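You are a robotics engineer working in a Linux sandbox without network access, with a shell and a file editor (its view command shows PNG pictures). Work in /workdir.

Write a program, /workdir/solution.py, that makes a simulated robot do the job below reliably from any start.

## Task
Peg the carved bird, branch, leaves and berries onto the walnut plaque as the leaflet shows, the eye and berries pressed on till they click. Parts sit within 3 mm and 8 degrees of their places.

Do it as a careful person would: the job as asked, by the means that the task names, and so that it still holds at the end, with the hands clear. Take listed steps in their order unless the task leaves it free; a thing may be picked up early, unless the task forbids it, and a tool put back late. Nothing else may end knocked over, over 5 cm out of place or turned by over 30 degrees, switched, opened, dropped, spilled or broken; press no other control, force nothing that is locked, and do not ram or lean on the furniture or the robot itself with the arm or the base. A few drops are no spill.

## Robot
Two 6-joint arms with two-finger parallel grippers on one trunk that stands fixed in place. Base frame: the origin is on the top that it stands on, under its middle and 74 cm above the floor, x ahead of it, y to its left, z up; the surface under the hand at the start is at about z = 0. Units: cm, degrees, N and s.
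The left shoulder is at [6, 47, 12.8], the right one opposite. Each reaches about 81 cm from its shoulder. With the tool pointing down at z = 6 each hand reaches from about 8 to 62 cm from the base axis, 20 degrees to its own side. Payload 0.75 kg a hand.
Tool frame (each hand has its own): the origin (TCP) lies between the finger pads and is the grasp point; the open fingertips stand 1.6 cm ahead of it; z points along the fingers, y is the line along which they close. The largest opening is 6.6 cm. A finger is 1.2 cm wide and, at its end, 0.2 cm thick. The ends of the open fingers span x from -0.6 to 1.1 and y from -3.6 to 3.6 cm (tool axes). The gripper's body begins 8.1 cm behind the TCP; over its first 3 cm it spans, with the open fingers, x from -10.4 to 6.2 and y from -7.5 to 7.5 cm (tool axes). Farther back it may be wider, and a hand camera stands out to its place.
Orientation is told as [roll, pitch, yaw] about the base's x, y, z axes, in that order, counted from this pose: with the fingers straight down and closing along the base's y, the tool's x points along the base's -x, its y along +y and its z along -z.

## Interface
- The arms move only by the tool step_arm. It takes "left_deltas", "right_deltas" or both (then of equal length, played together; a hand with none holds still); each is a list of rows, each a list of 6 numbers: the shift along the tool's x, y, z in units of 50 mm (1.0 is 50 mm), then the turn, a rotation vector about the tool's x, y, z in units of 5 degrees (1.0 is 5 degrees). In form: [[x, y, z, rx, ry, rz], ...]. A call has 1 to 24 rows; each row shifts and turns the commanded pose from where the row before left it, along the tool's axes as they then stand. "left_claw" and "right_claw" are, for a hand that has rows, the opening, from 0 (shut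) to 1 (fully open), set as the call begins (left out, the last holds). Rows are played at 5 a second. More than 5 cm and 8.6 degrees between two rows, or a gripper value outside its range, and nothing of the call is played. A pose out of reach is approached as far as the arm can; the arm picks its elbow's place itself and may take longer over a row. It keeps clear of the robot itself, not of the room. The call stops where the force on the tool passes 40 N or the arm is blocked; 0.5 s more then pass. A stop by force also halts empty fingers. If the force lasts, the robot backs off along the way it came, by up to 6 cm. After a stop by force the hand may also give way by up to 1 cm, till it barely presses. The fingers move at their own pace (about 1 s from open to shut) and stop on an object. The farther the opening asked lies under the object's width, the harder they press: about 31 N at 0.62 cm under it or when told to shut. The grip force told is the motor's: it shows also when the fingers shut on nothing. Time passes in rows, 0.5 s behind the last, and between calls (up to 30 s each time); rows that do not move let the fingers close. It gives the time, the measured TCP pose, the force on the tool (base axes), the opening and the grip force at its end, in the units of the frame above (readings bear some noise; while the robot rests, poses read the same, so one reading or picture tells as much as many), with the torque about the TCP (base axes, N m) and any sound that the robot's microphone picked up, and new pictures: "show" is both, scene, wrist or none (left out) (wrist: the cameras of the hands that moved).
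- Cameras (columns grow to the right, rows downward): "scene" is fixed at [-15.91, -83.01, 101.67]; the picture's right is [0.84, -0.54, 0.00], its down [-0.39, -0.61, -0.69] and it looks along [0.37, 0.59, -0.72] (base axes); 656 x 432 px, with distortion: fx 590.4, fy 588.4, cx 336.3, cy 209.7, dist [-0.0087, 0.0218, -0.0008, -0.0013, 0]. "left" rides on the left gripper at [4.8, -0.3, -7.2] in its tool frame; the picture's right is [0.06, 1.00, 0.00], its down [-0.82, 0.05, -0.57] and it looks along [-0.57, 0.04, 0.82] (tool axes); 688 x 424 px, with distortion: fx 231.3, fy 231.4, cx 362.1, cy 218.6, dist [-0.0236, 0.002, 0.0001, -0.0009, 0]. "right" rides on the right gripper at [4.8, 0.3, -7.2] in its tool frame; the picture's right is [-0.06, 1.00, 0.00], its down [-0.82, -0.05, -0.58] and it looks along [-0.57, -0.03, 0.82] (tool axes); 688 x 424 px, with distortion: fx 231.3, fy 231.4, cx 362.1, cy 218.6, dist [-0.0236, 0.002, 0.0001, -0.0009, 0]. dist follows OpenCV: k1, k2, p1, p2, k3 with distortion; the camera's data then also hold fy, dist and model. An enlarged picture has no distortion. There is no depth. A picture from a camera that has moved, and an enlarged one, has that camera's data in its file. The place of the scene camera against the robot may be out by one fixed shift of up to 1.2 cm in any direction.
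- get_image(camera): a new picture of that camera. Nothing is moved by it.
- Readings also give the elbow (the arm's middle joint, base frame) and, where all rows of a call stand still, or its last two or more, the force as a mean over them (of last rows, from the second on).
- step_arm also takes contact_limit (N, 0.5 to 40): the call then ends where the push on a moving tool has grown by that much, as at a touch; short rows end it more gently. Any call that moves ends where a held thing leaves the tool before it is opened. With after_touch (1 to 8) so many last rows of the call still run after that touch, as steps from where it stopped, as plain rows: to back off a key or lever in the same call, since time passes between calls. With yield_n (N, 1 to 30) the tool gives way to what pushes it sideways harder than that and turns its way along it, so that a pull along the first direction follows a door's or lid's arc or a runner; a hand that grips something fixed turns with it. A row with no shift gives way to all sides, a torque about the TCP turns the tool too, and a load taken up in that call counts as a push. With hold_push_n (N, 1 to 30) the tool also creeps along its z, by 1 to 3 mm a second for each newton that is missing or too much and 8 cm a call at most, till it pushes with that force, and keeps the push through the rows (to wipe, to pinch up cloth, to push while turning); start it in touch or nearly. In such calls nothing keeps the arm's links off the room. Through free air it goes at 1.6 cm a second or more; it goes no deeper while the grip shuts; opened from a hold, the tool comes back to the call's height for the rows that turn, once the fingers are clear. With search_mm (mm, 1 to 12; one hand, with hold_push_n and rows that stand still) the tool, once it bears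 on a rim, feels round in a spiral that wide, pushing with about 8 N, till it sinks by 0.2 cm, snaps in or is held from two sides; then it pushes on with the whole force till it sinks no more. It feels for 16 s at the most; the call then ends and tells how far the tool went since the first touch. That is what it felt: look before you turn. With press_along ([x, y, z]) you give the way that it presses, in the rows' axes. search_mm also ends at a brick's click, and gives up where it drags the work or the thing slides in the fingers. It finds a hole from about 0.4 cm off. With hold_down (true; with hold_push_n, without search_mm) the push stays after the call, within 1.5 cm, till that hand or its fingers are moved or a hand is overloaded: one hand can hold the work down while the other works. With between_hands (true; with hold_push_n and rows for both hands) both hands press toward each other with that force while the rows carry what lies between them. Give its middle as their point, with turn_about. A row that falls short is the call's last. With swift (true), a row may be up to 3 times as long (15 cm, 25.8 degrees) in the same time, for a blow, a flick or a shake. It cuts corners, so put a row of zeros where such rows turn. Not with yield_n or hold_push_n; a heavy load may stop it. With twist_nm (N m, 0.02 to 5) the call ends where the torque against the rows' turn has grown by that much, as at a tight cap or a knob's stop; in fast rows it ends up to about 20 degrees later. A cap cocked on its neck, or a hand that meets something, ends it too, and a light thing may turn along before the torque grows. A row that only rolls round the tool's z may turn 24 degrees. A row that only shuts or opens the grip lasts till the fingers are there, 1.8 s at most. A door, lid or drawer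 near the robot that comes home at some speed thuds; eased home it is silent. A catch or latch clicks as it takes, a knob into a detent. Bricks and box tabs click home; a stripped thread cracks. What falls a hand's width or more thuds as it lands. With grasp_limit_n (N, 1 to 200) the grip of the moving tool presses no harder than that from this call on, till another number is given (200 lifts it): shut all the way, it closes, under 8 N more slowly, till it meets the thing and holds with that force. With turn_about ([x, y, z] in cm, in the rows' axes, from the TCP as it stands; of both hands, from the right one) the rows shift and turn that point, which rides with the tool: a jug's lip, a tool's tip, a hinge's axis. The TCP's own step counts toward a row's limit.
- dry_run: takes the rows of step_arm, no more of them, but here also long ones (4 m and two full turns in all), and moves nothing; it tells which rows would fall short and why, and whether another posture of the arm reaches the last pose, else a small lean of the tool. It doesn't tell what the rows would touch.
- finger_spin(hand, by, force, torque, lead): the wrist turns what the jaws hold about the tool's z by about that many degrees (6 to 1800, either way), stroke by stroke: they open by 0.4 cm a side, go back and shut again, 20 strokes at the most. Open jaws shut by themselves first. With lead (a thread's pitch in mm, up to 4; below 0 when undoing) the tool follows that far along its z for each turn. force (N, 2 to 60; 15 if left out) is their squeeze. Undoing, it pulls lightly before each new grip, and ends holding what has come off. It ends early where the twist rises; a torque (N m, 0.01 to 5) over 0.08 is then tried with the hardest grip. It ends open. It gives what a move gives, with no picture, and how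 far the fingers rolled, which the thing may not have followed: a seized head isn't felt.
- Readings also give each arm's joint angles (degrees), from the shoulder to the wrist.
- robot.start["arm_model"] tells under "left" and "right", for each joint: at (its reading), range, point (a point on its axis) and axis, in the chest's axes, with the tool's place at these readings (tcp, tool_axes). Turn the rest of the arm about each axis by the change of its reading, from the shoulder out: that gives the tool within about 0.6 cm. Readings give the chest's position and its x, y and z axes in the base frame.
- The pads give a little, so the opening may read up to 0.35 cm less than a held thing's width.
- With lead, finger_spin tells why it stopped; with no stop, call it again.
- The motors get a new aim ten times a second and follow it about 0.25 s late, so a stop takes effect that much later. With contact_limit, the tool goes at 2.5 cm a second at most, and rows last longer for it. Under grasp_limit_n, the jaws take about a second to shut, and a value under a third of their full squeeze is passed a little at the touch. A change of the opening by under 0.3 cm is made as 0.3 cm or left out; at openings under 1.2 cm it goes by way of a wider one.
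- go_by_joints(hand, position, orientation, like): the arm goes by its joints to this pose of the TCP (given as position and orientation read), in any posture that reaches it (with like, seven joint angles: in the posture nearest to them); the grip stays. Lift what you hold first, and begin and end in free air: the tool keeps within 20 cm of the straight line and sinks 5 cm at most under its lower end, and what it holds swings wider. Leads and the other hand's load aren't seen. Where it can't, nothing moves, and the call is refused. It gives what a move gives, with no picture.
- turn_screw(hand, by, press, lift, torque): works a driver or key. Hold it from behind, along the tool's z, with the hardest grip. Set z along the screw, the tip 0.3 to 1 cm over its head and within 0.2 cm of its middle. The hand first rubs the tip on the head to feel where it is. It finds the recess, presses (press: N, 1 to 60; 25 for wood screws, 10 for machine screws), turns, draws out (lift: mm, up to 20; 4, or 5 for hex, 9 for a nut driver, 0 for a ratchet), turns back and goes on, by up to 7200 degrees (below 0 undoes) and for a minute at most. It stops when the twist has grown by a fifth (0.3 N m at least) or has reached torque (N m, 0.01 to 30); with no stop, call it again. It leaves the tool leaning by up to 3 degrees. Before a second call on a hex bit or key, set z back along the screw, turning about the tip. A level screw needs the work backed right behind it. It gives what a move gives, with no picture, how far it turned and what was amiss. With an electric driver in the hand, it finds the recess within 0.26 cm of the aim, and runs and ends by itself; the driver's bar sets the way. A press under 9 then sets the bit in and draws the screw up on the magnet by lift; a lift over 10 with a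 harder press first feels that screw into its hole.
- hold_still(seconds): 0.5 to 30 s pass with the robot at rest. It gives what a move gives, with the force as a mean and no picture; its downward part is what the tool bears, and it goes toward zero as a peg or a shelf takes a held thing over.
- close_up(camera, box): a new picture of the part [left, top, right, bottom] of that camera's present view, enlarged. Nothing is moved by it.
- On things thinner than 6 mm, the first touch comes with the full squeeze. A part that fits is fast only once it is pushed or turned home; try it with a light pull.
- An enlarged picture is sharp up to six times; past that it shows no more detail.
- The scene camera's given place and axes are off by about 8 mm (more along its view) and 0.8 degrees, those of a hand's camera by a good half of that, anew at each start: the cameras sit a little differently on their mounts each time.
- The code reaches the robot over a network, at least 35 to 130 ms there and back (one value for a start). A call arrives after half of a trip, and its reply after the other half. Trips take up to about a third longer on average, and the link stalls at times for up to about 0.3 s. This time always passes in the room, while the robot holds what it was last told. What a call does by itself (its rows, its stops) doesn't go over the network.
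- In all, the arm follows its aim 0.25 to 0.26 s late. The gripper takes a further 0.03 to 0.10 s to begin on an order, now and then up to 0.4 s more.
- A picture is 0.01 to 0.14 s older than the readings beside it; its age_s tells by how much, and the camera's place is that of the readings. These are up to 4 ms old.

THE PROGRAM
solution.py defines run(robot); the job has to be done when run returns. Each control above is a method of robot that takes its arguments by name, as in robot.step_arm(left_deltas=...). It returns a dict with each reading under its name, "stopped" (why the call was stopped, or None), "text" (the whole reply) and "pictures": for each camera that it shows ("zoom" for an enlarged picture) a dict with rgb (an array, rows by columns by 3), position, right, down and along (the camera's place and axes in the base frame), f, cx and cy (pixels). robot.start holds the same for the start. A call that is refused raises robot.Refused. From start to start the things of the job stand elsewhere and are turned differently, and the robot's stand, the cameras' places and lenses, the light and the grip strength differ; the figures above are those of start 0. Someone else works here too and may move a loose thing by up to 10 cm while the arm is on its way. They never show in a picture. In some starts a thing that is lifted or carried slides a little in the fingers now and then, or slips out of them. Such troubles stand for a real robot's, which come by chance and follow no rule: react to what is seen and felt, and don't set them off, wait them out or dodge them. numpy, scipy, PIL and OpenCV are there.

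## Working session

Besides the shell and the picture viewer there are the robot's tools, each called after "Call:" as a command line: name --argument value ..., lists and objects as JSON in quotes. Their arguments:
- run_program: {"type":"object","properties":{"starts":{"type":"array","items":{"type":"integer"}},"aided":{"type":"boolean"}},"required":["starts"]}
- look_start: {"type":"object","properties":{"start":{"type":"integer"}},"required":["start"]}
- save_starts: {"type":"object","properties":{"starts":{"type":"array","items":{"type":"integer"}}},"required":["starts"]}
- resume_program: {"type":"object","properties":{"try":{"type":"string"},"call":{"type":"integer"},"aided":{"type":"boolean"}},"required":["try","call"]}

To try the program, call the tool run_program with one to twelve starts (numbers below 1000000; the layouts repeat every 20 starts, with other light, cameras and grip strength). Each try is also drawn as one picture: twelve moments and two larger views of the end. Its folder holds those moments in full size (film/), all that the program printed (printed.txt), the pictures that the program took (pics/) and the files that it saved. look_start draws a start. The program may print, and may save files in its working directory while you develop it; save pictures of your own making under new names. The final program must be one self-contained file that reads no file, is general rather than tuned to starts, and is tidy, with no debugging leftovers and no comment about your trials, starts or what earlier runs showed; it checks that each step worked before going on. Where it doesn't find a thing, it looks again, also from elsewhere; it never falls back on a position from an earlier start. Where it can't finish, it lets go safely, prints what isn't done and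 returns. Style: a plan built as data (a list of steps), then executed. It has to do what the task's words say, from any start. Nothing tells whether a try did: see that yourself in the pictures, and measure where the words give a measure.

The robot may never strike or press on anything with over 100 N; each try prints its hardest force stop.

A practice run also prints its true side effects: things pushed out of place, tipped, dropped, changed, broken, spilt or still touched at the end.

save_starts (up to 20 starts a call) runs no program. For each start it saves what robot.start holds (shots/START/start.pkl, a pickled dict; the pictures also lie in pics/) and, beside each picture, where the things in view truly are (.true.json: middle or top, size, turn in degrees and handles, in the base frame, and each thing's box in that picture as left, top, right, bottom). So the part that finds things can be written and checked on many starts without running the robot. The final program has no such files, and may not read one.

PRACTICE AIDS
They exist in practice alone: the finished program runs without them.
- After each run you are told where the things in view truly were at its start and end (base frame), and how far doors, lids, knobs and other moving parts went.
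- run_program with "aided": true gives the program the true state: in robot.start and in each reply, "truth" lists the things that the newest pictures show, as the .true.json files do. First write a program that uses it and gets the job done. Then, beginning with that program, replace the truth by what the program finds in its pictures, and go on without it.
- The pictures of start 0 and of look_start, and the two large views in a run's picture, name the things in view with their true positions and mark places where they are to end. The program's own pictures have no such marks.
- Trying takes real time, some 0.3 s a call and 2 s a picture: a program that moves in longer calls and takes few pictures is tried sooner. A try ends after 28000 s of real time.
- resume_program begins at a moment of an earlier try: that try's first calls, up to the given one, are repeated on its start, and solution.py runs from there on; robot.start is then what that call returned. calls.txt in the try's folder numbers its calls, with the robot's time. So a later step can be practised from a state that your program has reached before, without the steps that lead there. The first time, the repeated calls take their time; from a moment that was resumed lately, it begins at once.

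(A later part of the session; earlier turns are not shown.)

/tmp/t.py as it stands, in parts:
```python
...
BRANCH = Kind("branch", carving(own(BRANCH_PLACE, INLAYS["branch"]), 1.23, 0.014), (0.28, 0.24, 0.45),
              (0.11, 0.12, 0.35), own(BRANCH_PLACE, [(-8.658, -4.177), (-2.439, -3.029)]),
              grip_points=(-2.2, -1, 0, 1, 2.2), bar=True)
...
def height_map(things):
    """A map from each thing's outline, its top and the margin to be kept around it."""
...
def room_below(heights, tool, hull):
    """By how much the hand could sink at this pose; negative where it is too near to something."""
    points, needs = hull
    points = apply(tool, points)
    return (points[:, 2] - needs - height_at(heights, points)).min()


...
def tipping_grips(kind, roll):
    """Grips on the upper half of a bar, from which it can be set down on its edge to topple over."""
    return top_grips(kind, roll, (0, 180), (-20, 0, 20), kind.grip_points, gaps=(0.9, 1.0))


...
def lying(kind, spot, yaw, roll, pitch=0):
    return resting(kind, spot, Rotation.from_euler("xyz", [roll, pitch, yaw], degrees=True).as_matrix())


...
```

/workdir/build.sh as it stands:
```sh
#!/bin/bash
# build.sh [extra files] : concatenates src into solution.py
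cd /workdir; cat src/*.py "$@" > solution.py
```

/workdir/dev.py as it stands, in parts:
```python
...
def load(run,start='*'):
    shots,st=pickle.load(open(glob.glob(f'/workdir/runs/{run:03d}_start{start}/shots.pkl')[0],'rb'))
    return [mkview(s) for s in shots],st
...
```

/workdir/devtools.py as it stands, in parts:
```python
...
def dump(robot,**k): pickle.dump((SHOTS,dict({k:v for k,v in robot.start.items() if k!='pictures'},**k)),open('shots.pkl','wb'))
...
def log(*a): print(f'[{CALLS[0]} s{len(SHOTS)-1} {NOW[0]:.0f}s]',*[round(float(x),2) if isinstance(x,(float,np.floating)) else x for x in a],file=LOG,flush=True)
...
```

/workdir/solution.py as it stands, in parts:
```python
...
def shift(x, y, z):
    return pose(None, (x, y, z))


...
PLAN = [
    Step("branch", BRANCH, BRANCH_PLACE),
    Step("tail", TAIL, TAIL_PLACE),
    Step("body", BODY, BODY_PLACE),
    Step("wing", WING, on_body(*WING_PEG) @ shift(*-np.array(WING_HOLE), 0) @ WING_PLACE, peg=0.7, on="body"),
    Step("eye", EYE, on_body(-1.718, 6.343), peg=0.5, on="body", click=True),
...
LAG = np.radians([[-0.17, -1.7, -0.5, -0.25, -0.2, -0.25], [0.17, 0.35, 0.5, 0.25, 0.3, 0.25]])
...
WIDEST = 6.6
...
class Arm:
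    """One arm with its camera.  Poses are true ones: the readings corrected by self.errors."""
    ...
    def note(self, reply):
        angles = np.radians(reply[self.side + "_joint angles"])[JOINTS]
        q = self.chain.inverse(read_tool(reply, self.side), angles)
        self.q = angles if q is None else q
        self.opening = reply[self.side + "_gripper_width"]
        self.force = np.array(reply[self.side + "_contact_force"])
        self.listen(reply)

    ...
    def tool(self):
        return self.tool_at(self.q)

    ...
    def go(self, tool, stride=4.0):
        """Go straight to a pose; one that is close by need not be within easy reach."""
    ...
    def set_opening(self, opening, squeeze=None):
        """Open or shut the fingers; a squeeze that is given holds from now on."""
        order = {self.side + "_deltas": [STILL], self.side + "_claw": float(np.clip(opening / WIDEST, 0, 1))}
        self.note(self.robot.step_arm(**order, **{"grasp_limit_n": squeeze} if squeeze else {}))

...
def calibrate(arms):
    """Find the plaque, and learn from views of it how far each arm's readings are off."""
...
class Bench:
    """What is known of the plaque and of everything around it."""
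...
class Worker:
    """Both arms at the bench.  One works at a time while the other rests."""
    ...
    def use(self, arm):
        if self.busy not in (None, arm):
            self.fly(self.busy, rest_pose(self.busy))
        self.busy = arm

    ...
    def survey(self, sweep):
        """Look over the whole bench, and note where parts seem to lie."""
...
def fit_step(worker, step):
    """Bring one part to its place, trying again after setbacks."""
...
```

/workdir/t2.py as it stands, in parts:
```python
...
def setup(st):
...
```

```bash
cd /workdir && cat src/70_bench.py src/42_kinds.py; cat e10.py e12.py t2.py lg.sh sh.py
```

```text
# ------------------------------------------------------------------------------------- the bench

MAT_TOP = 1.2
# Boxes in the plaque's frame: least x, least y, most x, most y, and the height of the top above the table.
BOARD = (-36, -12.5, 36, 19.5, MAT_TOP)
CLAMPS = [(-4.5, -10.9, 4.5, 10.9, 2.0), (-14.4, -4.5, 14.4, 4.5, 2.0)]
PLAQUE = (-13, -9.5, 13, 9.5, PLAQUE_TOP)
LEAFLET_WIDTH, LEAFLET_HEIGHT, LEAFLET_FOOT, LEAFLET_LEAN = 42, 26.5, 21.2, 0.36
DUSTER_HEIGHT = 6.0
ROBOT_FEET = [((0, 0), 99, 8), ((6, 47), 15, 10), ((6, -47), 15, 10)]
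MAP_ORIGIN, MAP_SCALE, MAP_SIZE = np.array([-20, -80]), 8, (160 * 8, 110 * 8)


def within(points, box, margin=0.0):
    return ((points[..., :2] > np.subtract(box[:2], margin)) & (points[..., :2] < np.add(box[2:4], margin))).all(-1)


@lru_cache(maxsize=None)
def hand_hull(*openings):
    """Points on the hand's hull in the tool's frame, each with the room that it needs below it."""
    def rim(low_x, high_x, low_y, high_y, z):
        return np.array([(low_x, low_y, z), (high_x, low_y, z), (high_x, high_y, z), (low_x, high_y, z)])

    def shell(rims, count):
        corners = np.concatenate([np.linspace(a, b, count) for a, b in zip(rims, rims[1:])])
        return np.linspace(corners, np.roll(corners, 1, 1), 2, endpoint=False).reshape(-1, 3)

    finger = shell([rim(-0.15, 0.86, 0, 0.2, 1.655), rim(-0.9, 1.3, 0, 1.1, -0.5), rim(-2.7, 2.7, 0, 2.2, -4.5)], 5)
    finger = np.concatenate([finger + [0, opening / 2, 0] for opening in openings])
    points = np.concatenate([
        finger, finger * [1, -1, 1], shell([rim(-3.2, 3.2, -7.5, 7.5, z) for z in (-7, -10)], 2),
        shell([rim(4, 5.3, -1.2, 1.2, -6.8), rim(4, 6.2, -1.2, 1.2, -7.7)], 2),
        shell([rim(-9.9, 0, -2.8, 2.8, -9.4), rim(-11, 4, -2.8, 2.8, -11.8), rim(-4, 4, -4, 4, -22)], 3)])
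    return points, 0.1 + 0.04 * (1.655 - points[:, 2])


@dataclass(eq=False)
class Part:
    kind: Kind
    pose: np.ndarray
    score: float = 1.0
    urgent: bool = False     # it has been handled or has strayed, so it comes before the others of its kind

    @property
    def middle(self):
        return apply(self.pose, self.kind.shape.middle)

    def overlaps(self, other):
        lengths = self.kind.shape.size[0] + other.kind.shape.size[0]
        return np.hypot(*(self.middle - other.middle)[:2]) < 0.35 * lengths + 0.4


class Bench:
    """What is known of the plaque and of everything around it."""

    def __init__(self, plaque):
        self.plaque, self.plaque_lost = plaque, False
        self.leaflet = (-28.0, 28.0)     # its two ends along the plaque's x
        self.duster = np.zeros((0, 2))
        self.loose = []
        self.unclear = []                # things that were seen but not made out
        self.tried = []                  # the tool's poses at which a part was to be taken
        self.placed = {}                 # step name -> Part, posed in the plaque's frame

    def place_of(self, step):
        """Where a step's part belongs, in the plaque's frame."""
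        return self.placed[step.on].pose @ step.place if step.on else step.place

    def note_placed(self, step, place):
        """A step's part now sits at this place of the plaque, and is no longer loose."""
        log('DONE', step.name)  #DEV
        seated = Part(step.kind, self.plaque @ place)
        self.loose = [part for part in self.loose if not (part.kind is step.kind and part.overlaps(seated))]
        self.placed[step.name] = Part(step.kind, place)

    def pegs(self, but=None):
        """The top of each peg that is still free, in the plaque's frame."""
        return [point for step in PLAN
                if step is not but and step.name not in self.placed and (not step.on or step.on in self.placed)
                for point in apply(self.place_of(step), lift(step.kind.holes, step.peg))]

    def floor(self, point):
        """The height of the surface that a part would lie on here."""
        local = apply(inv(self.plaque), point)
        if within(local, PLAQUE):
            return max(PLAQUE_TOP, height_at(height_map(self.placed_things()), point))
        return MAT_TOP if within(local, BOARD) else 0.0

    def on_floor(self, kind, T):
        """A part's pose, raised onto what it lies on where it was seen a little lower."""
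        corners = apply(T, kind.shape.corners)
        sunk = self.floor(corners[corners[:, 2].argmin()]) - corners[:, 2].min()
        return shift(0, 0, sunk * (0 < sunk < 0.6)) @ T

    def placed_things(self, but=None):
        return [footprint(part.kind, self.plaque @ part.pose, 0.2)
                for part in self.placed.values() if part.kind is not but]

    def open_ground(self, on_plaque):
        """A test for the points at which a loose part might lie."""
        taken = height_map(self.placed_things(but=BODY))

        def allowed(points):
            local = apply(inv(self.plaque), points)
            hidden = within(local, (self.leaflet[0], LEAFLET_FOOT + 0.5, self.leaflet[1], 99))
            clamped = np.any([within(local, clamp) for clamp in CLAMPS], 0)
            return np.where(within(local, PLAQUE) | clamped, on_plaque & (height_at(taken, points) == 0),
                            ~hidden & (np.hypot(points[..., 0], points[..., 1]) > 8))
        return allowed

    def on_rim(self, points):
        local = apply(inv(self.plaque), points)
        return within(local, BOARD, 0.7) & ~within(local, BOARD, -0.9)

    def note_bystanders(self, views):
        """Find the leaflet by its white paper and the duster by its yellow."""
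        def tones_at(view, points):
            X = apply(inv(view.camera), points)
            pixels = view.project(X)
            return sample(view.tones, pixels) - view.mat, view.shows(pixels) & (X[..., 2] > 1)

        along, up = np.meshgrid(np.arange(-36, 36, 0.25), np.arange(0.4, 3, 0.2))
        face = apply(self.plaque, np.dstack([along, LEAFLET_FOOT + 0.3 + LEAFLET_LEAN * up, up - PLAQUE_TOP]))
        ground = lift(np.dstack(np.meshgrid(np.arange(5, 65, 0.5), np.arange(-60, 60, 0.5))), 2.5)
        paper, yellow = np.zeros(along.shape[1]), np.zeros(ground.shape[:2], np.uint8)
        for view in views:
            tones, seen = tones_at(view, face)
            paper += (np.where(tones[..., 1] < 0, 1, -1) * seen).sum(0)
            tones, seen = tones_at(view, ground)
            yellow |= seen & (tones[..., 0] > 0.1) & (tones[..., 1] > 0.55)
        start = along[0, np.convolve(np.sign(paper), np.ones(4 * LEAFLET_WIDTH), "valid").argmax()]
        self.leaflet = (start - 0.3, start + LEAFLET_WIDTH + 0.3)
        yellow = cv2.morphologyEx(yellow, cv2.MORPH_CLOSE, np.ones((3, 3)))
        yellow = cv2.morphologyEx(yellow, cv2.MORPH_OPEN, np.ones((5, 5)))
        self.duster = ground[::2, ::2][yellow[::2, ::2] > 0]

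    def heights(self, without=None, covering=None):
        """A map of how high everything stands, but for one loose part and one step's pegs."""
        def corners(left, near, right, far):
            return apply(self.plaque, [(left, near, 0), (right, near, 0), (right, far, 0), (left, far, 0)])

        things = [(corners(*box[:4]), box[4], 0.15) for box in (BOARD, *CLAMPS, PLAQUE)]
        things += [([peg, peg], peg[2], 0.65) for peg in apply(self.plaque, np.reshape(self.pegs(covering), (-1, 3)))]
        things += [([spot, spot], DUSTER_HEIGHT, 0.8) for spot in self.duster]
        things += [([spot, spot], top, radius) for spot, top, radius in ROBOT_FEET]
        things += [([(-20, y), (90, y)], 99, 12) for y in (SIDE_BOUND + 12, -SIDE_BOUND - 12)]
        things += [(corners(self.leaflet[0], LEAFLET_FOOT + LEAFLET_LEAN * (z - 1), self.leaflet[1], 42), z, 0.8)
                   for z in np.arange(1, LEAFLET_HEIGHT + 2)]
        things += [footprint(part.kind, part.pose, 0.35)
                   for part in self.loose if part is not without and part.score > 0.4]
        return height_map(things + self.placed_things())


def footprint(kind, T, margin):
    points = apply(T, kind.shape.corners)
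    outline = points[:len(points) // 3] if T[2, 2] > 0.95 and not kind.round else cv2.convexHull(
        points[:, :2].astype(np.float32))[:, 0]
    return outline, points[:, 2].max(), margin


def height_map(things):
    """A map from each thing's outline, its top and the margin to be kept around it."""
    grid = np.zeros(MAP_SIZE, np.float32)
    for outline, top, margin in sorted(things, key=lambda thing: thing[1]):
        cells = np.rint((np.asarray(outline)[:, :2] - MAP_ORIGIN) * MAP_SCALE).astype(np.int32)
        cv2.fillPoly(grid, [cells], float(top))
        cv2.polylines(grid, [cells], True, float(top), int(2 * margin * MAP_SCALE) + 1)
    return grid


def height_at(heights, points):
    cells = np.rint((points[..., :2] - MAP_ORIGIN) * MAP_SCALE).astype(int)
    return heights[np.clip(cells[..., 1], 0, MAP_SIZE[0] - 1), np.clip(cells[..., 0], 0, MAP_SIZE[1] - 1)]


def room_below(heights, tool, hull):
    """By how much the hand could sink at this pose; negative where it is too near to something."""
    points, needs = hull
    points = apply(tool, points)
    return (points[:, 2] - needs - height_at(heights, points)).min()


@dataclass(eq=False)
class Kind:
    """A kind of part.  Its own frame has the origin under the grip point and x along the part's length."""
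    name: str
    shape: Shape
    tone: tuple          # its tone less the mat's
    spread: tuple        # how much that varies
    holes: list          # x, y of the holes in its underside
    rolls: tuple = (0, 180, 90, -90)      # the ways it can lie, in degrees about x
    round: bool = False
    grip_points: tuple = (-0.6, 0, 0.6)   # where along x the fingers may take it
    bar: bool = False    # too long to be taken by its ends, but slim enough to be tipped over


def own(place, points):
    """Points of the plaque's plane in the frame of the part that has this place."""
    return apply(inv(place), lift(points, 0))[:, :2]


DOME = ((1, 0.17), (0.62, 0.34), (0.2, 0.4))
BODY_HEIGHT = 1.6
BRANCH_PLACE = flat_pose(-5.0, -3.36, 0, 7.2 * DEG)
TAIL_PLACE = flat_pose(2.1, -4.4, 0, -73 * DEG)
BODY_PLACE = flat_pose(-0.61, 1.59, 0, -68 * DEG)
WING_PLACE = flat_pose(0.0, -0.44, 0, -59.4 * DEG)
WING_PEG, WING_HOLE = (0.269, 1.726), (0.096, -0.165)
WING_OUTLINE = [(1.587, -3.099), (-0.101, -2.11), (-1.123, -0.677), (-1.518, 0.546), (-1.301, 1.736),
                (-0.388, 2.128), (0.613, 1.417), (1.511, -0.1), (1.802, -1.691)]

BRANCH = Kind("branch", carving(own(BRANCH_PLACE, INLAYS["branch"]), 1.23, 0.014), (0.28, 0.24, 0.45),
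              (0.11, 0.12, 0.35), own(BRANCH_PLACE, [(-8.658, -4.177), (-2.439, -3.029)]),
              grip_points=(-2.2, -1, 0, 1, 2.2), bar=True)
TAIL = Kind("tail", carving(own(TAIL_PLACE, INLAYS["tail"]), 1.1, 0.006, DOME), (0.49, 0.29, -0.2), (0.1, 0.13, 0.4),
            own(TAIL_PLACE, [(2.171, -4.789)]))
BODY = Kind("body", carving(own(BODY_PLACE, INLAYS["body"]), 1.23, 0.018), (0.12, -0.02, 0.6), (0.09, 0.08, 0.35),
            own(BODY_PLACE, [(-1.811, 4.884), (0.179, 0.225)]), (0, 180))
WING = Kind("wing", carving(own(WING_PLACE, WING_OUTLINE), 1.0, 0, DOME), (0.8, 0.07, -0.55), (0.22, 0.14, 0.6),
            own(WING_PLACE, [WING_HOLE]))
LEAF = Kind("leaf", carving(LEAF_INLAY, 1.1, 0, DOME), (-0.05, 0.48, 0.1), (0.1, 0.2, 0.6), [(-0.05, 0)])
EYE = Kind("eye", bead([(0.5, 0), (0.5, 0.75), (0.3, 1.0)]), (0.0, -0.25, -0.95), (0.2, 0.16, 0.45),
           [(0, 0)], (0, 90, 180), True, (0,))
BERRY = Kind("berry", bead([(0.7, 0), (0.8, 0.2), (0.8, 1.05), (0.6, 1.47), (0.25, 1.59)]), (0.95, -0.05, -0.55),
             (0.35, 0.14, 0.7), [(0, 0)], (0, 90), True, (0,))
KINDS = [BRANCH, TAIL, BODY, WING, LEAF, EYE, BERRY]  #DEV


@dataclass(eq=False)
class Step:
    """One part of the leaflet: where it belongs on the plaque, or on the earlier step that carries its peg."""
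    name: str
    kind: Kind
    place: np.ndarray
    peg: float = 0.9     # height of its peg
    on: str = None
    click: bool = False


def on_body(x, y):
    return inv(BODY_PLACE) @ shift(x, y, BODY_HEIGHT)


PLAN = [
    Step("branch", BRANCH, BRANCH_PLACE),
    Step("tail", TAIL, TAIL_PLACE),
    Step("body", BODY, BODY_PLACE),
    Step("wing", WING, on_body(*WING_PEG) @ shift(*-np.array(WING_HOLE), 0) @ WING_PLACE, peg=0.7, on="body"),
    Step("eye", EYE, on_body(-1.718, 6.343), peg=0.5, on="body", click=True),
    *[Step(f"leaf {i + 1}", LEAF, flat_pose(x, y, 0, yaw * DEG)) for i, (x, y, yaw) in enumerate(LEAF_PLACES)],
    *[Step(f"berry {i + 1}", BERRY, shift(x, y, 0), click=True)
      for i, (x, y) in enumerate([(-5.058, -6.785), (4.697, 1.224), (5.387, -2.185)])],
]
CATCHES = [step for step in PLAN if step.click]
def run(robot):
    global TRACE
    fails=[]
    try:
        arms=[Arm(robot,s) for s in('left','right')]
        TAG[0]='cal';bench=Bench(calibrate(arms));w=Worker(arms,bench);w.survey(0)
        for step in PLAN:
            TRACE=step.name in('eye',)
            try: fit_step(w,step)
            except Failure as e:
                log('GAVE UP',step.name,e);fails.append(step.name)
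                if step.name=='body' or len(fails)>2: break
        w.use(None)
    finally:
        dump(robot);print('FAILS',fails)
TRACE=1
def run(robot):
    arms = [Arm(robot, side) for side in ("left", "right")]
    worker = Worker(arms, None)
    try:
        worker.bench = Bench(calibrate(arms))
        advance(worker,PLAN[0],0)
    except (Failure,Setback) as e: print(e)
    finally: dump(robot)
from dev import *
import types
def odd(*a): pass
import dev; dev.odd=odd
class R: pass
def setup(st):
    r=R();r.start=pickle.load(open(f'shots/{st}/start.pkl','rb'))
    arms=[Arm(r,s) for s in('left','right')]
    b=Bench(PLQ);T=json.load(open(f'/workdir/shots/{st%20}/pics/000_scene.true.json'))['things']
    y=([t['centre'][1] for t in T if t['name']=='leaflet']+[0])[0];b.leaflet=(-y-21.3,-y+21.3)
    for t in T:
        if t['name']=='duster' and 'centre' in t:
            c=np.array(t['centre'][:2]);b.duster=np.array([[*(c+[i,j]),0] for i in range(-6,7) for j in range(-6,7) if i*i+j*j<40])
    for t in truths(st):
        k=NAMES[t['name']];PL={'branch':BRANCH_PLACE,'tail':TAIL_PLACE,'body':BODY_PLACE,'wing':WING_PLACE}.get(k.name,np.eye(4))
        c=np.array(t['centre'],float);tilt=t['tilt']*DEG;Rz=turn([0,0,t['yaw']*DEG])
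        if t['tilt']>80: Rm=Rz@turn([tilt,0,0])@PL[:3,:3]
        elif t['tilt']: Rm=turn(tilt*np.array([-1,0,0] if c[1]>35 else [0,-1,0]))@Rz@PL[:3,:3]
        else: Rm=Rz@PL[:3,:3]
        if k is BODY: c-=0.35*Rm[:,2]
        cc=apply(PL,k.shape.corners);mid=apply(inv(PL),(cc.min(0)+cc.max(0))/2)
        P=pose(Rm,c)@shift(*-mid)
        if t['tilt'] in(0,180) or t['tilt']>80: P[2,3]+=max(0,round(t['foot_top_z'][0]/1.2))*1.2-apply(P,k.shape.corners)[:,2].min()
        else: P[2,3]+=max(0,-apply(P,k.shape.corners)[:,2].min())
        b.loose.append(Part(k,P))
    return arms,b
def where(kind,T): return f'{np.round(apply(T,kind.shape.middle),1)} y{np.arctan2(T[1,0],T[0,0])/DEG:.0f} t{tilt_of(T)/DEG:.0f}'
if __name__=='__main__':
  for k in KINDS: print(k.name,len(pegging_grips(k)),len(moving_grips(k,0)),len(rolling_grips(k,180,0)))
  for st in map(int,sys.argv[1:]):
    arms,b=setup(st);out=[];t0=time.time()
    for step in PLAN:
        if not [p for p in b.loose if p.kind is step.kind]: out.append('missing '+step.name);b.placed[step.name]=Part(step.kind,b.place_of(step));continue
        part=[p for p in b.loose if p.kind is step.kind][0];s=''
        for n in range(5):
            w=where(part.kind,part.pose);m=Planner(arms,b,part,step).next_move()
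            if m is None: s+=f' NONE {w}';break
            s+=f' {m.arm.side[0]}{m.cost:.1f}'
            if m.final: break
            part.pose=levelled(part.kind,m.end,b.heights(part));r=roll_of(m.end)
            if abs(np.arctan2(m.end[2,1],m.end[2,2])/DEG-r)%180>1: part.pose=m.end@pose(turn([r*DEG-np.arctan2(m.end[2,1],m.end[2,2]),0,0]));part.pose[2,3]+=1.2-apply(part.pose,part.kind.shape.corners)[:,2].min()
        if n or m is None or m.cost>4: out.append(step.name+s)
        b.loose.remove(part);b.placed[step.name]=Part(step.kind,b.place_of(step))
    print(st,f'{time.time()-t0:.0f}s','; '.join(out),flush=True)
#!/bin/bash
# lg.sh run start : the notable lines of a log
f=$(ls /workdir/runs/$(printf %03d $1)_start$2/log.txt)
awk '/ fingers | steer |REPLY None \[.heard: snap.\]|\] DONE/ {next}
/\] track / {if ($6+0>0.62) next}
/\] plaque / {if ($5+0>0.55) next}
/\] inspect / {if ($5+0>0.8 && $NF+0<5) next}
/\] MOVE/ {if (/final/) next}
/\] gripped/ {if (!/[ \[-][3-9]\.[0-9].*mm/ && ($7-$5<0.25) && ($5-$7<0.1)) next}
/\] seat / {if (!/[ \[-][2-9]\.[0-9]?[] ]/) next}
/\] entered/ {if (/\(0, 0, 0\) -?0\.[01]/) next}
/\] pushed/ {if ($NF==1) next}
/ bear / {if ($NF!=1 || $5+0<14) next}
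{print}' $f | sed 's/  */ /g' | cut -c1-${3:-130}; tail -1 $f | cut -c1-40
"""sh.py run start idx... : shows shots with their fits"""
from dev import *
KN={k.name:k for k in KINDS}
def overlay(v,r=None):
    im=bgr(v)
    for name,T in v.s.get('fits',[]):
        if name=='plaque':
            p=line_samples(plaque_lines(),.3)[0];X=apply(T,p);dots(im,v.project(X)[X[:,2]>1],(255,0,255),r=r or 1)
        else:
            ix,u,n,o=KN[name].shape.edges(v,T);dots(im,u[o],r=r or 1.5);dots(im,u[~o],(255,255,0),r=r or 1.5)
    return im
if __name__=='__main__':
    vs,_=load(int(sys.argv[1]),sys.argv[2]);ix=[]
    for a in sys.argv[3:]:
        ix+=list(range(int(a.split('-')[0]),int(a.split('-')[-1])+1))
    ims=[]
    for i in ix:
        im=overlay(vs[i]);cv2.putText(im,f's{i}',(4,26),0,.9,(255,255,255),2);ims.append(im)
    n=len(ix);cols=min(n,2 if n<5 else 3 if n<10 else 4);mont(ims,cols,min(688,1400//cols))
```

```bash
cd /workdir && cat > e13.py <<'E'
class Proxy:
    def __init__(self,robot,start): self._r=robot;self.start=start
    def __getattr__(self,n): return getattr(self._r,n)
def run(robot):
    px=Proxy(robot,pickle.load(open('/workdir/shots/72/start.pkl','rb')))
    arms=[Arm(px,s) for s in('left','right')]
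    now=robot.hold_still(seconds=0.5)
    for a in arms:
        a.note(now);a.aim=a.q+LAG.mean(0);log(a.side,np.round(a.tool[:3,3],1),a.opening)
    worker=Worker(arms,None)
    try:
        for a in arms:
            if a.tool[2,3]<14: a.go(shift(0,0,14-a.tool[2,3])@a.tool)
            a.set_opening(WIDEST)
        worker.bench=Bench(calibrate(arms))
        worker.survey(0)
        for step in PLAN[:2]: fit_step(worker,step)
        worker.use(None)
    except (Failure,Setback) as e: print(e)
    finally: dump(px)
E
./build.sh devtools.py e13.py; python -c "import ast;ast.parse(open('solution.py').read())"; ls runs/037_start72 runs/037_start72/pics | head -40
```

```text
runs/037_start72:
calls.txt
film
film.png
pics
printed.txt
solution.py

runs/037_start72/pics:
000_left.json
000_left.png
000_right.json
000_right.png
000_scene.json
000_scene.png
001_zoom.json
001_zoom.png
003_zoom.json
003_zoom.png
007_zoom.json
007_zoom.png
010_zoom.json
010_zoom.png
012_zoom.json
012_zoom.png
015_zoom.json
015_zoom.png
017_zoom.json
017_zoom.png
020_zoom.json
020_zoom.png
022_zoom.json
022_zoom.png
026_zoom.json
026_zoom.png
029_zoom.json
029_zoom.png
031_zoom.json
031_zoom.png
034_zoom.json
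```

Call:
resume_program --try "037_start72" --call 100

```text
start 72: the program ran to its end; ended at 586 s after 274 calls; force stops 0; side effects: none; picture: runs/044_start72/film.png
truly, at the start (base frame, cm): carved branch middle [49.1, -19.2, 2.0], turned -85.0 degrees; carved bird body middle [28.0, 21.4, 2.4], turned -171.0 degrees; carved tail middle [30.7, 31.8, 2.0], turned -15.0 degrees; carved wing middle [47.7, 35.1, 1.9], turned -13.0 degrees; carved leaf middle [18.8, -9.3, 0.8], turned -85.0 degrees; carved leaf middle [24.7, -29.5, 2.0], turned -98.0 degrees; carved leaf middle [15.8, -24.1, 0.8], turned 50.0 degrees; carved leaf middle [23.7, -17.3, 2.0], turned -121.0 degrees; carved leaf middle [32.9, -20.8, 2.0], turned 28.0 degrees; eye bead middle [38.1, 19.0, 1.7], turned 167.0 degrees; wooden berry middle [47.0, -6.6, 2.0], turned -108.0 degrees; wooden berry middle [45.6, -33.1, 2.0], turned -55.0 degrees; wooden berry middle [33.0, -26.8, 2.0], turned 85.0 degrees; walnut plaque middle [32.7, 0.0, 2.6], turned -90.0 degrees; bird plaque project board middle [36.2, 0.0, 1.0], turned -90.0 degrees; leaflet middle [63.9, -0.1, 13.3], turned -89.0 degrees
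truly, at the end (base frame, cm): carved branch middle [28.8, 5.5, 3.8], turned -90.0 degrees; carved bird body middle [28.0, 21.4, 2.4], turned -171.0 degrees; carved tail middle [28.2, -2.3, 3.8], turned -90.0 degrees; carved wing middle [47.7, 35.1, 1.9], turned -13.0 degrees; carved leaf middle [18.8, -9.3, 0.8], turned -85.0 degrees; carved leaf middle [24.7, -29.5, 2.0], turned -98.0 degrees; carved leaf middle [15.8, -24.1, 0.8], turned 50.0 degrees; carved leaf middle [23.7, -17.3, 2.0], turned -121.0 degrees; carved leaf middle [32.9, -20.8, 2.0], turned 28.0 degrees; eye bead middle [38.1, 19.0, 1.7], turned 167.0 degrees; wooden berry middle [47.0, -6.6, 2.0], turned -108.0 degrees; wooden berry middle [45.6, -33.1, 2.0], turned -55.0 degrees; wooden berry middle [33.0, -26.8, 2.0], turned 85.0 degrees; duster middle [28.5, -44.2, 1.9], its own corners [[37.2, -44.5, 0.1], [25.9, -50.6, 0.1], [28.7, -39.4, 0.1], [35.0, -42.8, 3.6]], 17% lying open; walnut plaque middle [32.7, 0.0, 2.6], turned -90.0 degrees; bird plaque project board middle [36.2, 0.0, 1.0], turned -90.0 degrees
```

```bash
cd /workdir && cut -c1-220 runs/044_start72/log.txt | head -120; cat runs/044_start72/printed.txt
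```

```text
[3 s-1 159s] left [30.7 37.5 22. ] 6.6
[4 s-1 159s] right [ 30.5 -38.9  22.1] 6.6
[7 s0 161s] fingers 1.0 [-0.81  0.37  0.36  0.   -0.    0.  ]
[9 s1 162s] fingers 1.0 [-0.17  0.13  0.19  0.   -0.   -0.  ]
[61 s25 253s] survey 0 [-21.  21.] 160 leaf 24,-17 0.93; leaf 33,-20 0.92; leaf 25,-29 0.88; tail 30,32 0.83; berry 33,-27 0.80; leaf 16,-24 0.80; eye 38,20 0.80; berry 47,-6 0.72; berry 46,-33 0.69; wing 48,35 0.58; bod
[63 s26 264s] inspect 0.28 branch at [ 53.8 -13.    1.2] yaw -88 tilt 87
[65 s27 268s] inspect 0.33 branch at [ 53.3 -11.7   1.2] yaw 90 tilt 89
[67 s28 274s] inspect 0.31 branch at [52.8  0.9  1.1] yaw -90 tilt 96
[69 s29 277s] inspect 0.36 branch at [52.9  2.3  1. ] yaw -89 tilt 101
[72 s30 286s] inspect 0.49 branch at [53.1  8.3  1.2] yaw -90 tilt 85
[72 s30 286s] tight route 0.79
[74 s31 289s] inspect 0.49 branch at [53.2  7.1  1.3] yaw -90 tilt 83
[95 s41 315s] survey 0 [-21.  21.] 160 leaf 33,-21 0.94; leaf 24,-17 0.93; leaf 25,-29 0.88; tail 30,32 0.85; eye 38,20 0.84; leaf 16,-24 0.80; berry 33,-27 0.79; berry 47,-6 0.72; berry 46,-33 0.70; wing 48,35 0.59; bod
[97 s42 327s] inspect 0.49 branch at [ 53.3 -12.9   1.2] yaw 90 tilt 89
[99 s43 330s] inspect 0.36 branch at [ 53.3 -11.7   1.2] yaw 90 tilt 89
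[101 s44 336s] inspect 0.24 branch at [52.5  2.   2.4] yaw 86 tilt 6
[104 s45 345s] inspect 0.17 branch at [ 3.6 14.4  1.2] yaw 90 tilt 91
[107 s46 353s] inspect 0.28 branch at [ 55.1 -35.5   1.2] yaw -90 tilt 91
[109 s47 357s] inspect 0.24 branch at [ 55.1 -36.9   1.2] yaw 90 tilt 91
[142 s63 396s] survey 1 [-21.  21.] 160 leaf 33,-21 0.91; leaf 24,-17 0.90; leaf 25,-29 0.86; berry 46,-33 0.81; leaf 16,-24 0.80; tail 31,32 0.79; berry 47,-6 0.79; berry 33,-27 0.76; eye 38,19 0.68; wing 48,36 0.65; br
[144 s64 412s] inspect 0.77 branch at [27.5  5.6  4.2] yaw 98 tilt 88
[146 s65 416s] inspect 0.8 branch at [27.5  5.8  4.2] yaw 98 tilt 87
[148 s66 420s] holes? [0.54 0.5  0.34 0.29 0.27 0.26] 0.01 branch at [27.6  6.   4.1] yaw 90 tilt 89
[151 s67 427s] holes? [0.09 0.7  0.6  0.16 0.18 0.19] 0.52 branch at [27.6  5.6  4.1] yaw -84 tilt 89
[151 s67 427s] MOVE branch 24.61 left branch at [43.7 21.6  2.5] yaw -60 tilt 40 [-3.6 10.7  7.4]mm [90. -0.  0.]deg 2.18
[154 s68 436s] track branch 0.5 [-1.3 -0.   0.9]mm [-1.3  2.2  3.6]deg
[154 s68 436s] MOVE branch 24.92 left branch at [45.3 20.8  2.5] yaw 90 tilt 40 [-18.5  10.7   7.4]mm [   0.   127.3 -127.3]deg 2.18
[157 s69 445s] track branch 0.79 [-0.4 -0.   0.3]mm [-4.3 -0.2 -1.1]deg
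[171 s69 458s] gripped 1.54 of 1.48 [-0.4  1.6  2.9]mm [0.3 0.2 0.1]deg
[173 s70 460s] track branch 0.65 [-0.2  2.8 -0.3]mm [ 0.   0.5 -2.1]deg
[173 s70 460s] slid? 0.77 [-4.6  2.5  0.1]mm [-2.8 -0.3  1.4]deg
[176 s71 468s] track branch 0.75 [-0.9  7.1 -0.2]mm [-0.1  0.4 14.2]deg
[184 s71 476s] set down -0.28 [-4.8  7.  10.9]
[190 s72 485s] inspect 0.65 branch at [44.9 20.9  2. ] yaw 98 tilt 0
[192 s73 488s] inspect 0.67 branch at [44.9 20.9  2.2] yaw 99 tilt 0
[192 s73 488s] MOVE branch 0.47 left final [-5.8 -0.3 19.1]mm [179.3  -0.   15.7]deg 2.93
[194 s74 495s] track branch 0.95 [ 0.7 -0.5 -1.7]mm [ 1.6 -0.8 -0.2]deg
[209 s74 510s] gripped 1.58 of 1.73 [0.7 0.4 0.7]mm [-0.1 -0.7  0.3]deg
[211 s75 512s] track branch 0.99 [ 0.2 -0.1 -0.5]mm [ 0.  -0.2 -0.2]deg
[214 s76 520s] track branch 0.97 [-0.1  0.1 -0.2]mm [-0.   0.   0.1]deg
[215 s77 520s] plaque 0.98 [-0.1 -0.2 -0. ]mm [-0.  0. -0.]deg
[217 s78 522s] track branch 0.97 [0. 0. 0.]mm [-0.  -0.   0.1]deg
[218 s79 522s] plaque 0.98 [ 0.1 -0.2  0.3]mm [ 0. -0. -0.]deg
[227 s79 530s]   bear 4 [29.12  5.86  3.04] [-1.3  0.4  9.4] 0
[228 s79 531s]   bear 8 [29.12  5.86  3.01] [-4.8  4.5 13.8] 0
[228 s79 531s] entered branch (0, 0, 0) -0.01 [-0.2 -0.4  0.1] [-4.8  4.5 13.8]
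[233 s80 536s] plaque 0.63 [ 0.6 -0.   0.2]mm [ 0.  0. -0.]deg
[234 s81 536s] track branch 0.97 [-0.4  0.2  0. ]mm [-0.  -0.1  0.1]deg
[234 s81 536s] seat branch [-0.4  0.2  0.  -0.  -0.1  0.1]
[234 s81 536s] DONE branch
[236 s82 540s] inspect 0.92 tail at [30.4 32.3  2. ] yaw -88 tilt 0
[236 s82 540s] MOVE tail 0.18 left final [ 3.6 -0.2 19. ]mm [  0. 180.   0.]deg 3.46
[239 s83 547s] track tail 0.96 [0.  1.  0.6]mm [ 1.5  1.3 -0. ]deg
[253 s83 560s] gripped 2.18 of 2.26 [-0.9  0.1 -0.3]mm [ 0.6  0.1 -0.1]deg
[255 s84 562s] track tail 0.92 [ 0.3  0.1 -1.2]mm [ 0.  -0.1  0.1]deg
[257 s85 565s] track tail 0.75 [ 0.  -0.1  0. ]mm [ 0. -0.  0.]deg
[258 s86 565s] plaque 0.92 [-0.2  1.  -0.1]mm [-0.1 -0.2  0.3]deg
[260 s87 567s] track tail 0.82 [-0.6 -0.1 -1.5]mm [-0.  -6.2 -0.3]deg
[261 s88 567s] plaque 0.92 [0.9 0.2 0.4]mm [ 0.  -0.1  0. ]deg
[269 s88 574s]   bear 4 [28.08 -1.83  3.13] [ 3.8 -5.6  8.6] 0
[270 s88 575s]   bear 8 [28.13 -1.78  2.88] [ 1.5 -1.7 14.8] 0
[270 s88 575s] entered tail (0, 0, 0) -0.17 [-1.1 -2.   1.7] [ 1.5 -1.7 14.8]
[275 s89 581s] plaque 0.78 [ 0.2 -0.3 -0. ]mm [-0.1 -0.1 -0.1]deg
[276 s90 581s] track tail 0.94 [-0.2 -0.1  0.8]mm [ 1.3  1.3 -0.1]deg
[276 s90 581s] seat tail [ 0.2 -0.1  0.8  1.3  1.3 -0.1]
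[276 s90 581s] DONE tail
```

View /workdir/runs/044_start72/film.png

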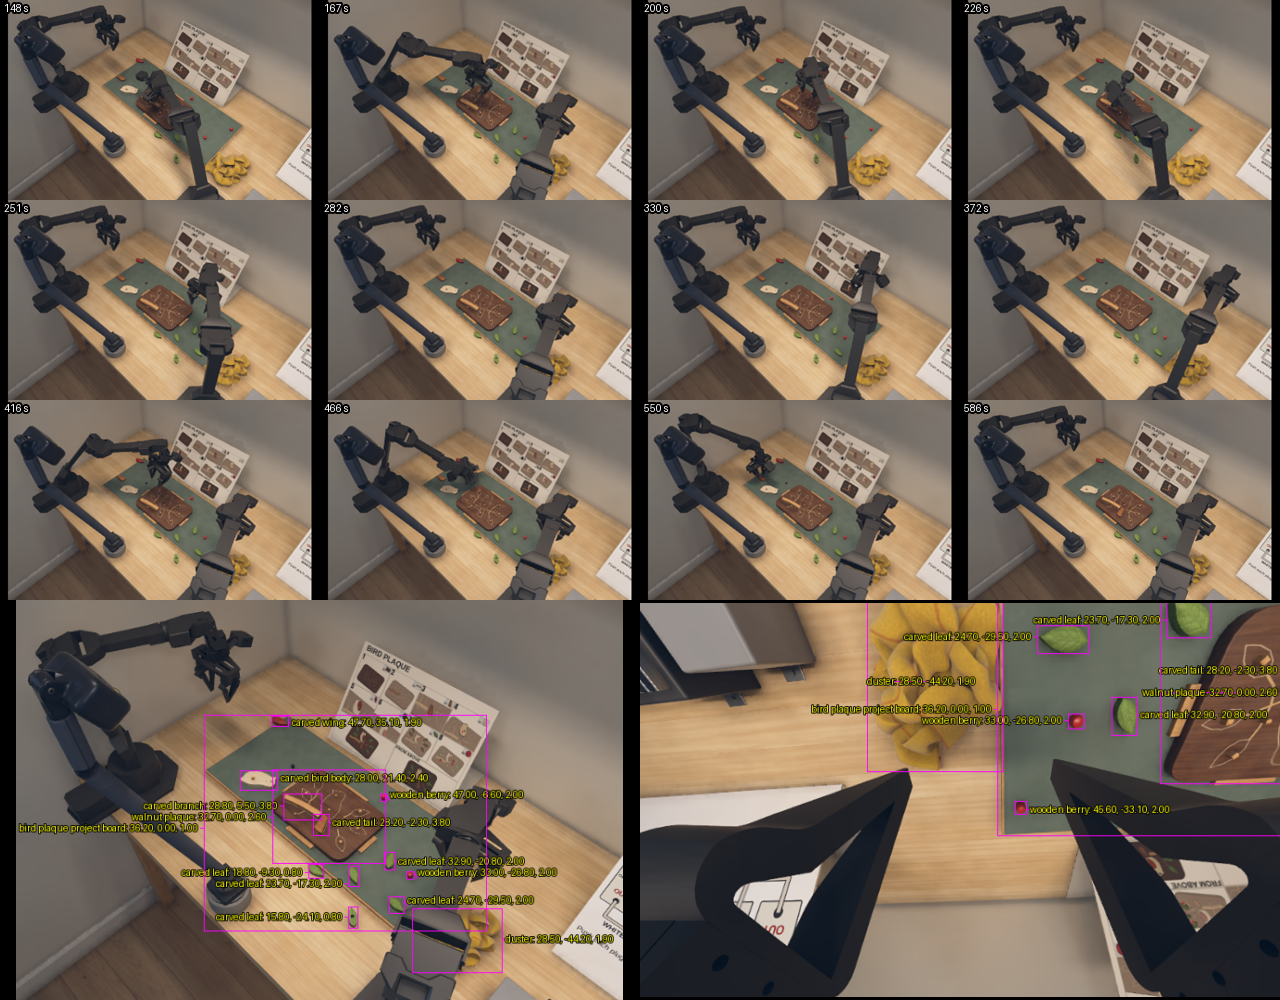

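```bash
cd /workdir && cat dev.py | head -20; cat src/40_shape.py | sed -n 1,90p; cat > t9.py <<'E'
from t2 import *
arms,b=setup(72);part=[p for p in b.loose if p.kind is BRANCH][0]
print(BRANCH.shape.size,BRANCH.shape.middle)
for roll in (90,-90,180):
    G=tipping_grips(BRANCH,roll);print(roll,len(G),[round(g.width,2) for g in G[:6]])
    fl=height_map([])
    for end,short in product((90,-90) if roll==180 else (0,),(35,40,45,50,55)):
        E=lying(BRANCH,np.zeros(3),0,end+short*np.sign(end or roll))
        r=[(round(room_below(fl,E@g.tool,g.hull),2),round((E@g.tool)[2,2],2)) for g in G]
        print('  ',end,short,max(r) if r else None)
E
python t9.py
```

```text
import glob,pickle,sys,time
for _f in sorted(glob.glob('/workdir/src/*.py')): exec(compile(open(_f).read(),_f,'exec'))
from scipy.optimize import least_squares
np.set_printoptions(precision=3,suppress=True,linewidth=200)
VERBOSE=0
def log(*a): print(*a)
PLQ=flat_pose(32.7,0,3.0,-90*DEG)
def mkview(s):
    p=dict(s);p['rgb']=cv2.imdecode(s['rgb'],1)[...,::-1];v=View(p);v.s=s;v.tag=s.get('tag');v.hand=s.get('hand')
    if 'mat' in s: v.mat=s['mat']
    if 'camera' in s: v.camera=s['camera'];v.hidden=finger_mask(v,s['fingers'],s['opening'])
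    return v
def load(run,start='*'):
    shots,st=pickle.load(open(glob.glob(f'/workdir/runs/{run:03d}_start{start}/shots.pkl')[0],'rb'))
    return [mkview(s) for s in shots],st
def bgr(v): return np.ascontiguousarray(v.rgb[...,::-1].astype('u1'))
def mont(ims,cols,w=None,out='/workdir/pics/m.png'):
    if w: ims=[cv2.resize(i,(w,int(i.shape[0]*w/i.shape[1])),interpolation=cv2.INTER_AREA) for i in ims]
    h=max(i.shape[0] for i in ims);w=max(i.shape[1] for i in ims)
    ims=[np.pad(i,((0,h-i.shape[0]),(0,w-i.shape[1]),(0,0))) for i in ims]


# ------------------------------------------------------------------------------- seeing the parts

GRAZING = 0.22


class Shape:
    """A solid made of stacked rings (counter-clockwise, lowest first), with samples along its edges."""

    def __init__(self, rings, rounded=False):
        self.rings = rings
        self.corners = rings.reshape(-1, 3)
        self.middle = (self.corners.min(0) + self.corners.max(0)) / 2
        self.size = np.ptp(self.corners, axis=0)
        index = np.arange(len(self.corners)).reshape(rings.shape[:2])
        beside = np.roll(index, -1, 1)
        self.quads = np.stack([index[:-1], beside[:-1], beside[1:], index[1:]], -1).reshape(-1, 4)
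        a, b, c, d = self.corners[self.quads.T]
        walls = unit(np.cross(c - a, d - b)).reshape(len(rings) - 1, -1, 3)
        level = np.broadcast_to(UP, walls[:1].shape)
        faces = np.concatenate([-level, walls, level])
        starts, ends = np.r_[index, index[:-1]].ravel(), np.r_[beside, index[1:]].ravel()
        pairs = np.stack([np.r_[faces[:-1], np.roll(walls, 1, 1)], np.r_[faces[1:], walls]], 2).reshape(-1, 2, 3)
        spans = self.corners[ends] - self.corners[starts]
        step = np.clip(self.size.max() / 40, 0.07, 0.16)
        counts = np.maximum(np.rint(np.linalg.norm(spans, axis=1) / step).astype(int), 1)
        edge = np.repeat(np.arange(len(counts)), counts)
        along = np.concatenate([(np.arange(count) + 0.5) / count for count in counts])
        self.points = self.corners[starts][edge] + spans[edge] * along[:, None]
        self.tangents, self.faces = unit(spans)[edge], pairs[edge]
        self.sharp = (self.faces[:, 0] * self.faces[:, 1]).sum(1) < 0.8
        self.glossy = rounded & (self.faces[..., 2] < 0.01)
        self.carved_above = rings[1, 0, 2] + 0.01 if rounded else np.inf
        if rounded:
            self.sharp &= np.maximum(starts, ends)[edge] < index[2, 0]

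    def draw(self, size, pixels):
        """The solid's silhouette, given the pixels of its corners."""
        pixels = np.rint(np.clip(pixels, -9000, 9000) * 16).astype(np.int32)
        mask = np.zeros(size, np.uint8)
        for quad in pixels[self.quads]:
            cv2.fillConvexPoly(mask, quad, 1, shift=4)
        for cap in pixels.reshape(len(self.rings), -1, 2)[[0, -1]]:
            cv2.fillPoly(mask, [cap], 1, shift=4)
        return mask

    def mask(self, view, T):
        return self.draw(view.hidden.shape, view.project(apply(T, self.corners)))

    def edges(self, view, T):
        """The samples on the outline and on creases in view: index, pixel, outward normal, is on the outline.

        A wall that is seen at a grazing angle mirrors its surroundings, so its crease counts as the outline.
        """
        front = (self.faces * unit(inv(T)[:3, 3] - self.points)[:, None]).sum(2)
        shown = (front > GRAZING * self.glossy).sum(1)
        outermost = front.prod(1) < 0
        chosen = np.flatnonzero((outermost & (shown == 1)) | (self.sharp & (shown > 0) & (
            np.where(self.glossy, 1, front).min(1) > 0.15)))
        points, outline = self.points[chosen], shown[chosen] == 1
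        pixels, normals = image_normals(view, T, points, self.tangents[chosen])
        outward = view.project(apply(T, points + 0.01 * self.faces[chosen].sum(1))) - pixels
        normals *= np.sign((outward * normals).sum(1))[:, None]
        seen = view.shows(pixels) & (~outermost[chosen] | view.shows(pixels + 2 * normals, self.mask(view, T), 0))
        return chosen[seen], pixels[seen], normals[seen], outline[seen]


def carving(polygon, wall, margin, top=((1, 0.25),)):
    """A flat part with upright walls; its outline cuts the polygon's blunt corners and stands out by a margin.

    Each ring of its rounded top is given by its size, as a share of the first, and its height over the wall.
    """
    polygon = np.array(polygon, float)[::-1]
    outline = []
    for before, corner, after in zip(np.roll(polygon, 1, 0), polygon, np.roll(polygon, -1, 0)):
        blunt = unit(corner - before) @ unit(after - corner) > 0.45
        outline += [corner + (before - corner) / 4, corner + (after - corner) / 4] if blunt else [corner]
    inward = unit(np.roll(outline, -1, 0) - outline)[:, ::-1] * [-1, 1]
    before = np.roll(inward, 1, 0)
    mitres = (inward + before) / (1 + (inward * before).sum(1, keepdims=True))
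    outline, inset = outline - margin * mitres, outline + 0.25 * mitres
    rings = [lift(share * inset + (1 - share) * inset.mean(0), wall + rise) for share, rise in top]
    return Shape(np.array([lift(outline, 0), lift(outline, wall), *rings]), True)


def bead(profile):
    """A turned part, from its radius at each height."""
    angles = np.arange(28) * 2 * np.pi / 28
    return Shape(np.array([lift(radius * np.c_[np.cos(angles), np.sin(angles)], z) for radius, z in profile]))
[11.425  2.34   1.48 ] [-0.628 -0.316  0.74 ]
90 40 [np.float64(1.48), np.float64(1.48), np.float64(1.48), np.float64(1.48), np.float64(1.48), np.float64(1.48)]
   0 35 (np.float64(-0.45), np.float64(-0.57))
   0 40 (np.float64(0.11), np.float64(-0.64))
   0 45 (np.float64(0.21), np.float64(-0.71))
   0 50 (np.float64(0.31), np.float64(-0.77))
   0 55 (np.float64(0.4), np.float64(-0.82))
-90 40 [np.float64(1.48), np.float64(1.48), np.float64(1.48), np.float64(1.48), np.float64(1.48), np.float64(1.48)]
   0 35 (np.float64(-0.45), np.float64(-0.57))
   0 40 (np.float64(0.11), np.float64(-0.64))
   0 45 (np.float64(0.21), np.float64(-0.71))
   0 50 (np.float64(0.31), np.float64(-0.77))
   0 55 (np.float64(0.4), np.float64(-0.82))
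180 40 [np.float64(1.72), np.float64(1.72), np.float64(1.72), np.float64(1.72), np.float64(1.71), np.float64(1.71)]
   90 35 (np.float64(0.02), np.float64(-0.57))
   90 40 (np.float64(0.45), np.float64(-0.64))
   90 45 (np.float64(0.49), np.float64(-0.71))
   90 50 (np.float64(0.53), np.float64(-0.77))
   90 55 (np.float64(0.6), np.float64(-0.82))
   -90 35 (np.float64(-0.34), np.float64(-0.57))
   -90 40 (np.float64(0.11), np.float64(-0.64))
   -90 45 (np.float64(0.18), np.float64(-0.71))
   -90 50 (np.float64(0.27), np.float64(-0.77))
   -90 55 (np.float64(0.36), np.float64(-0.82))
```

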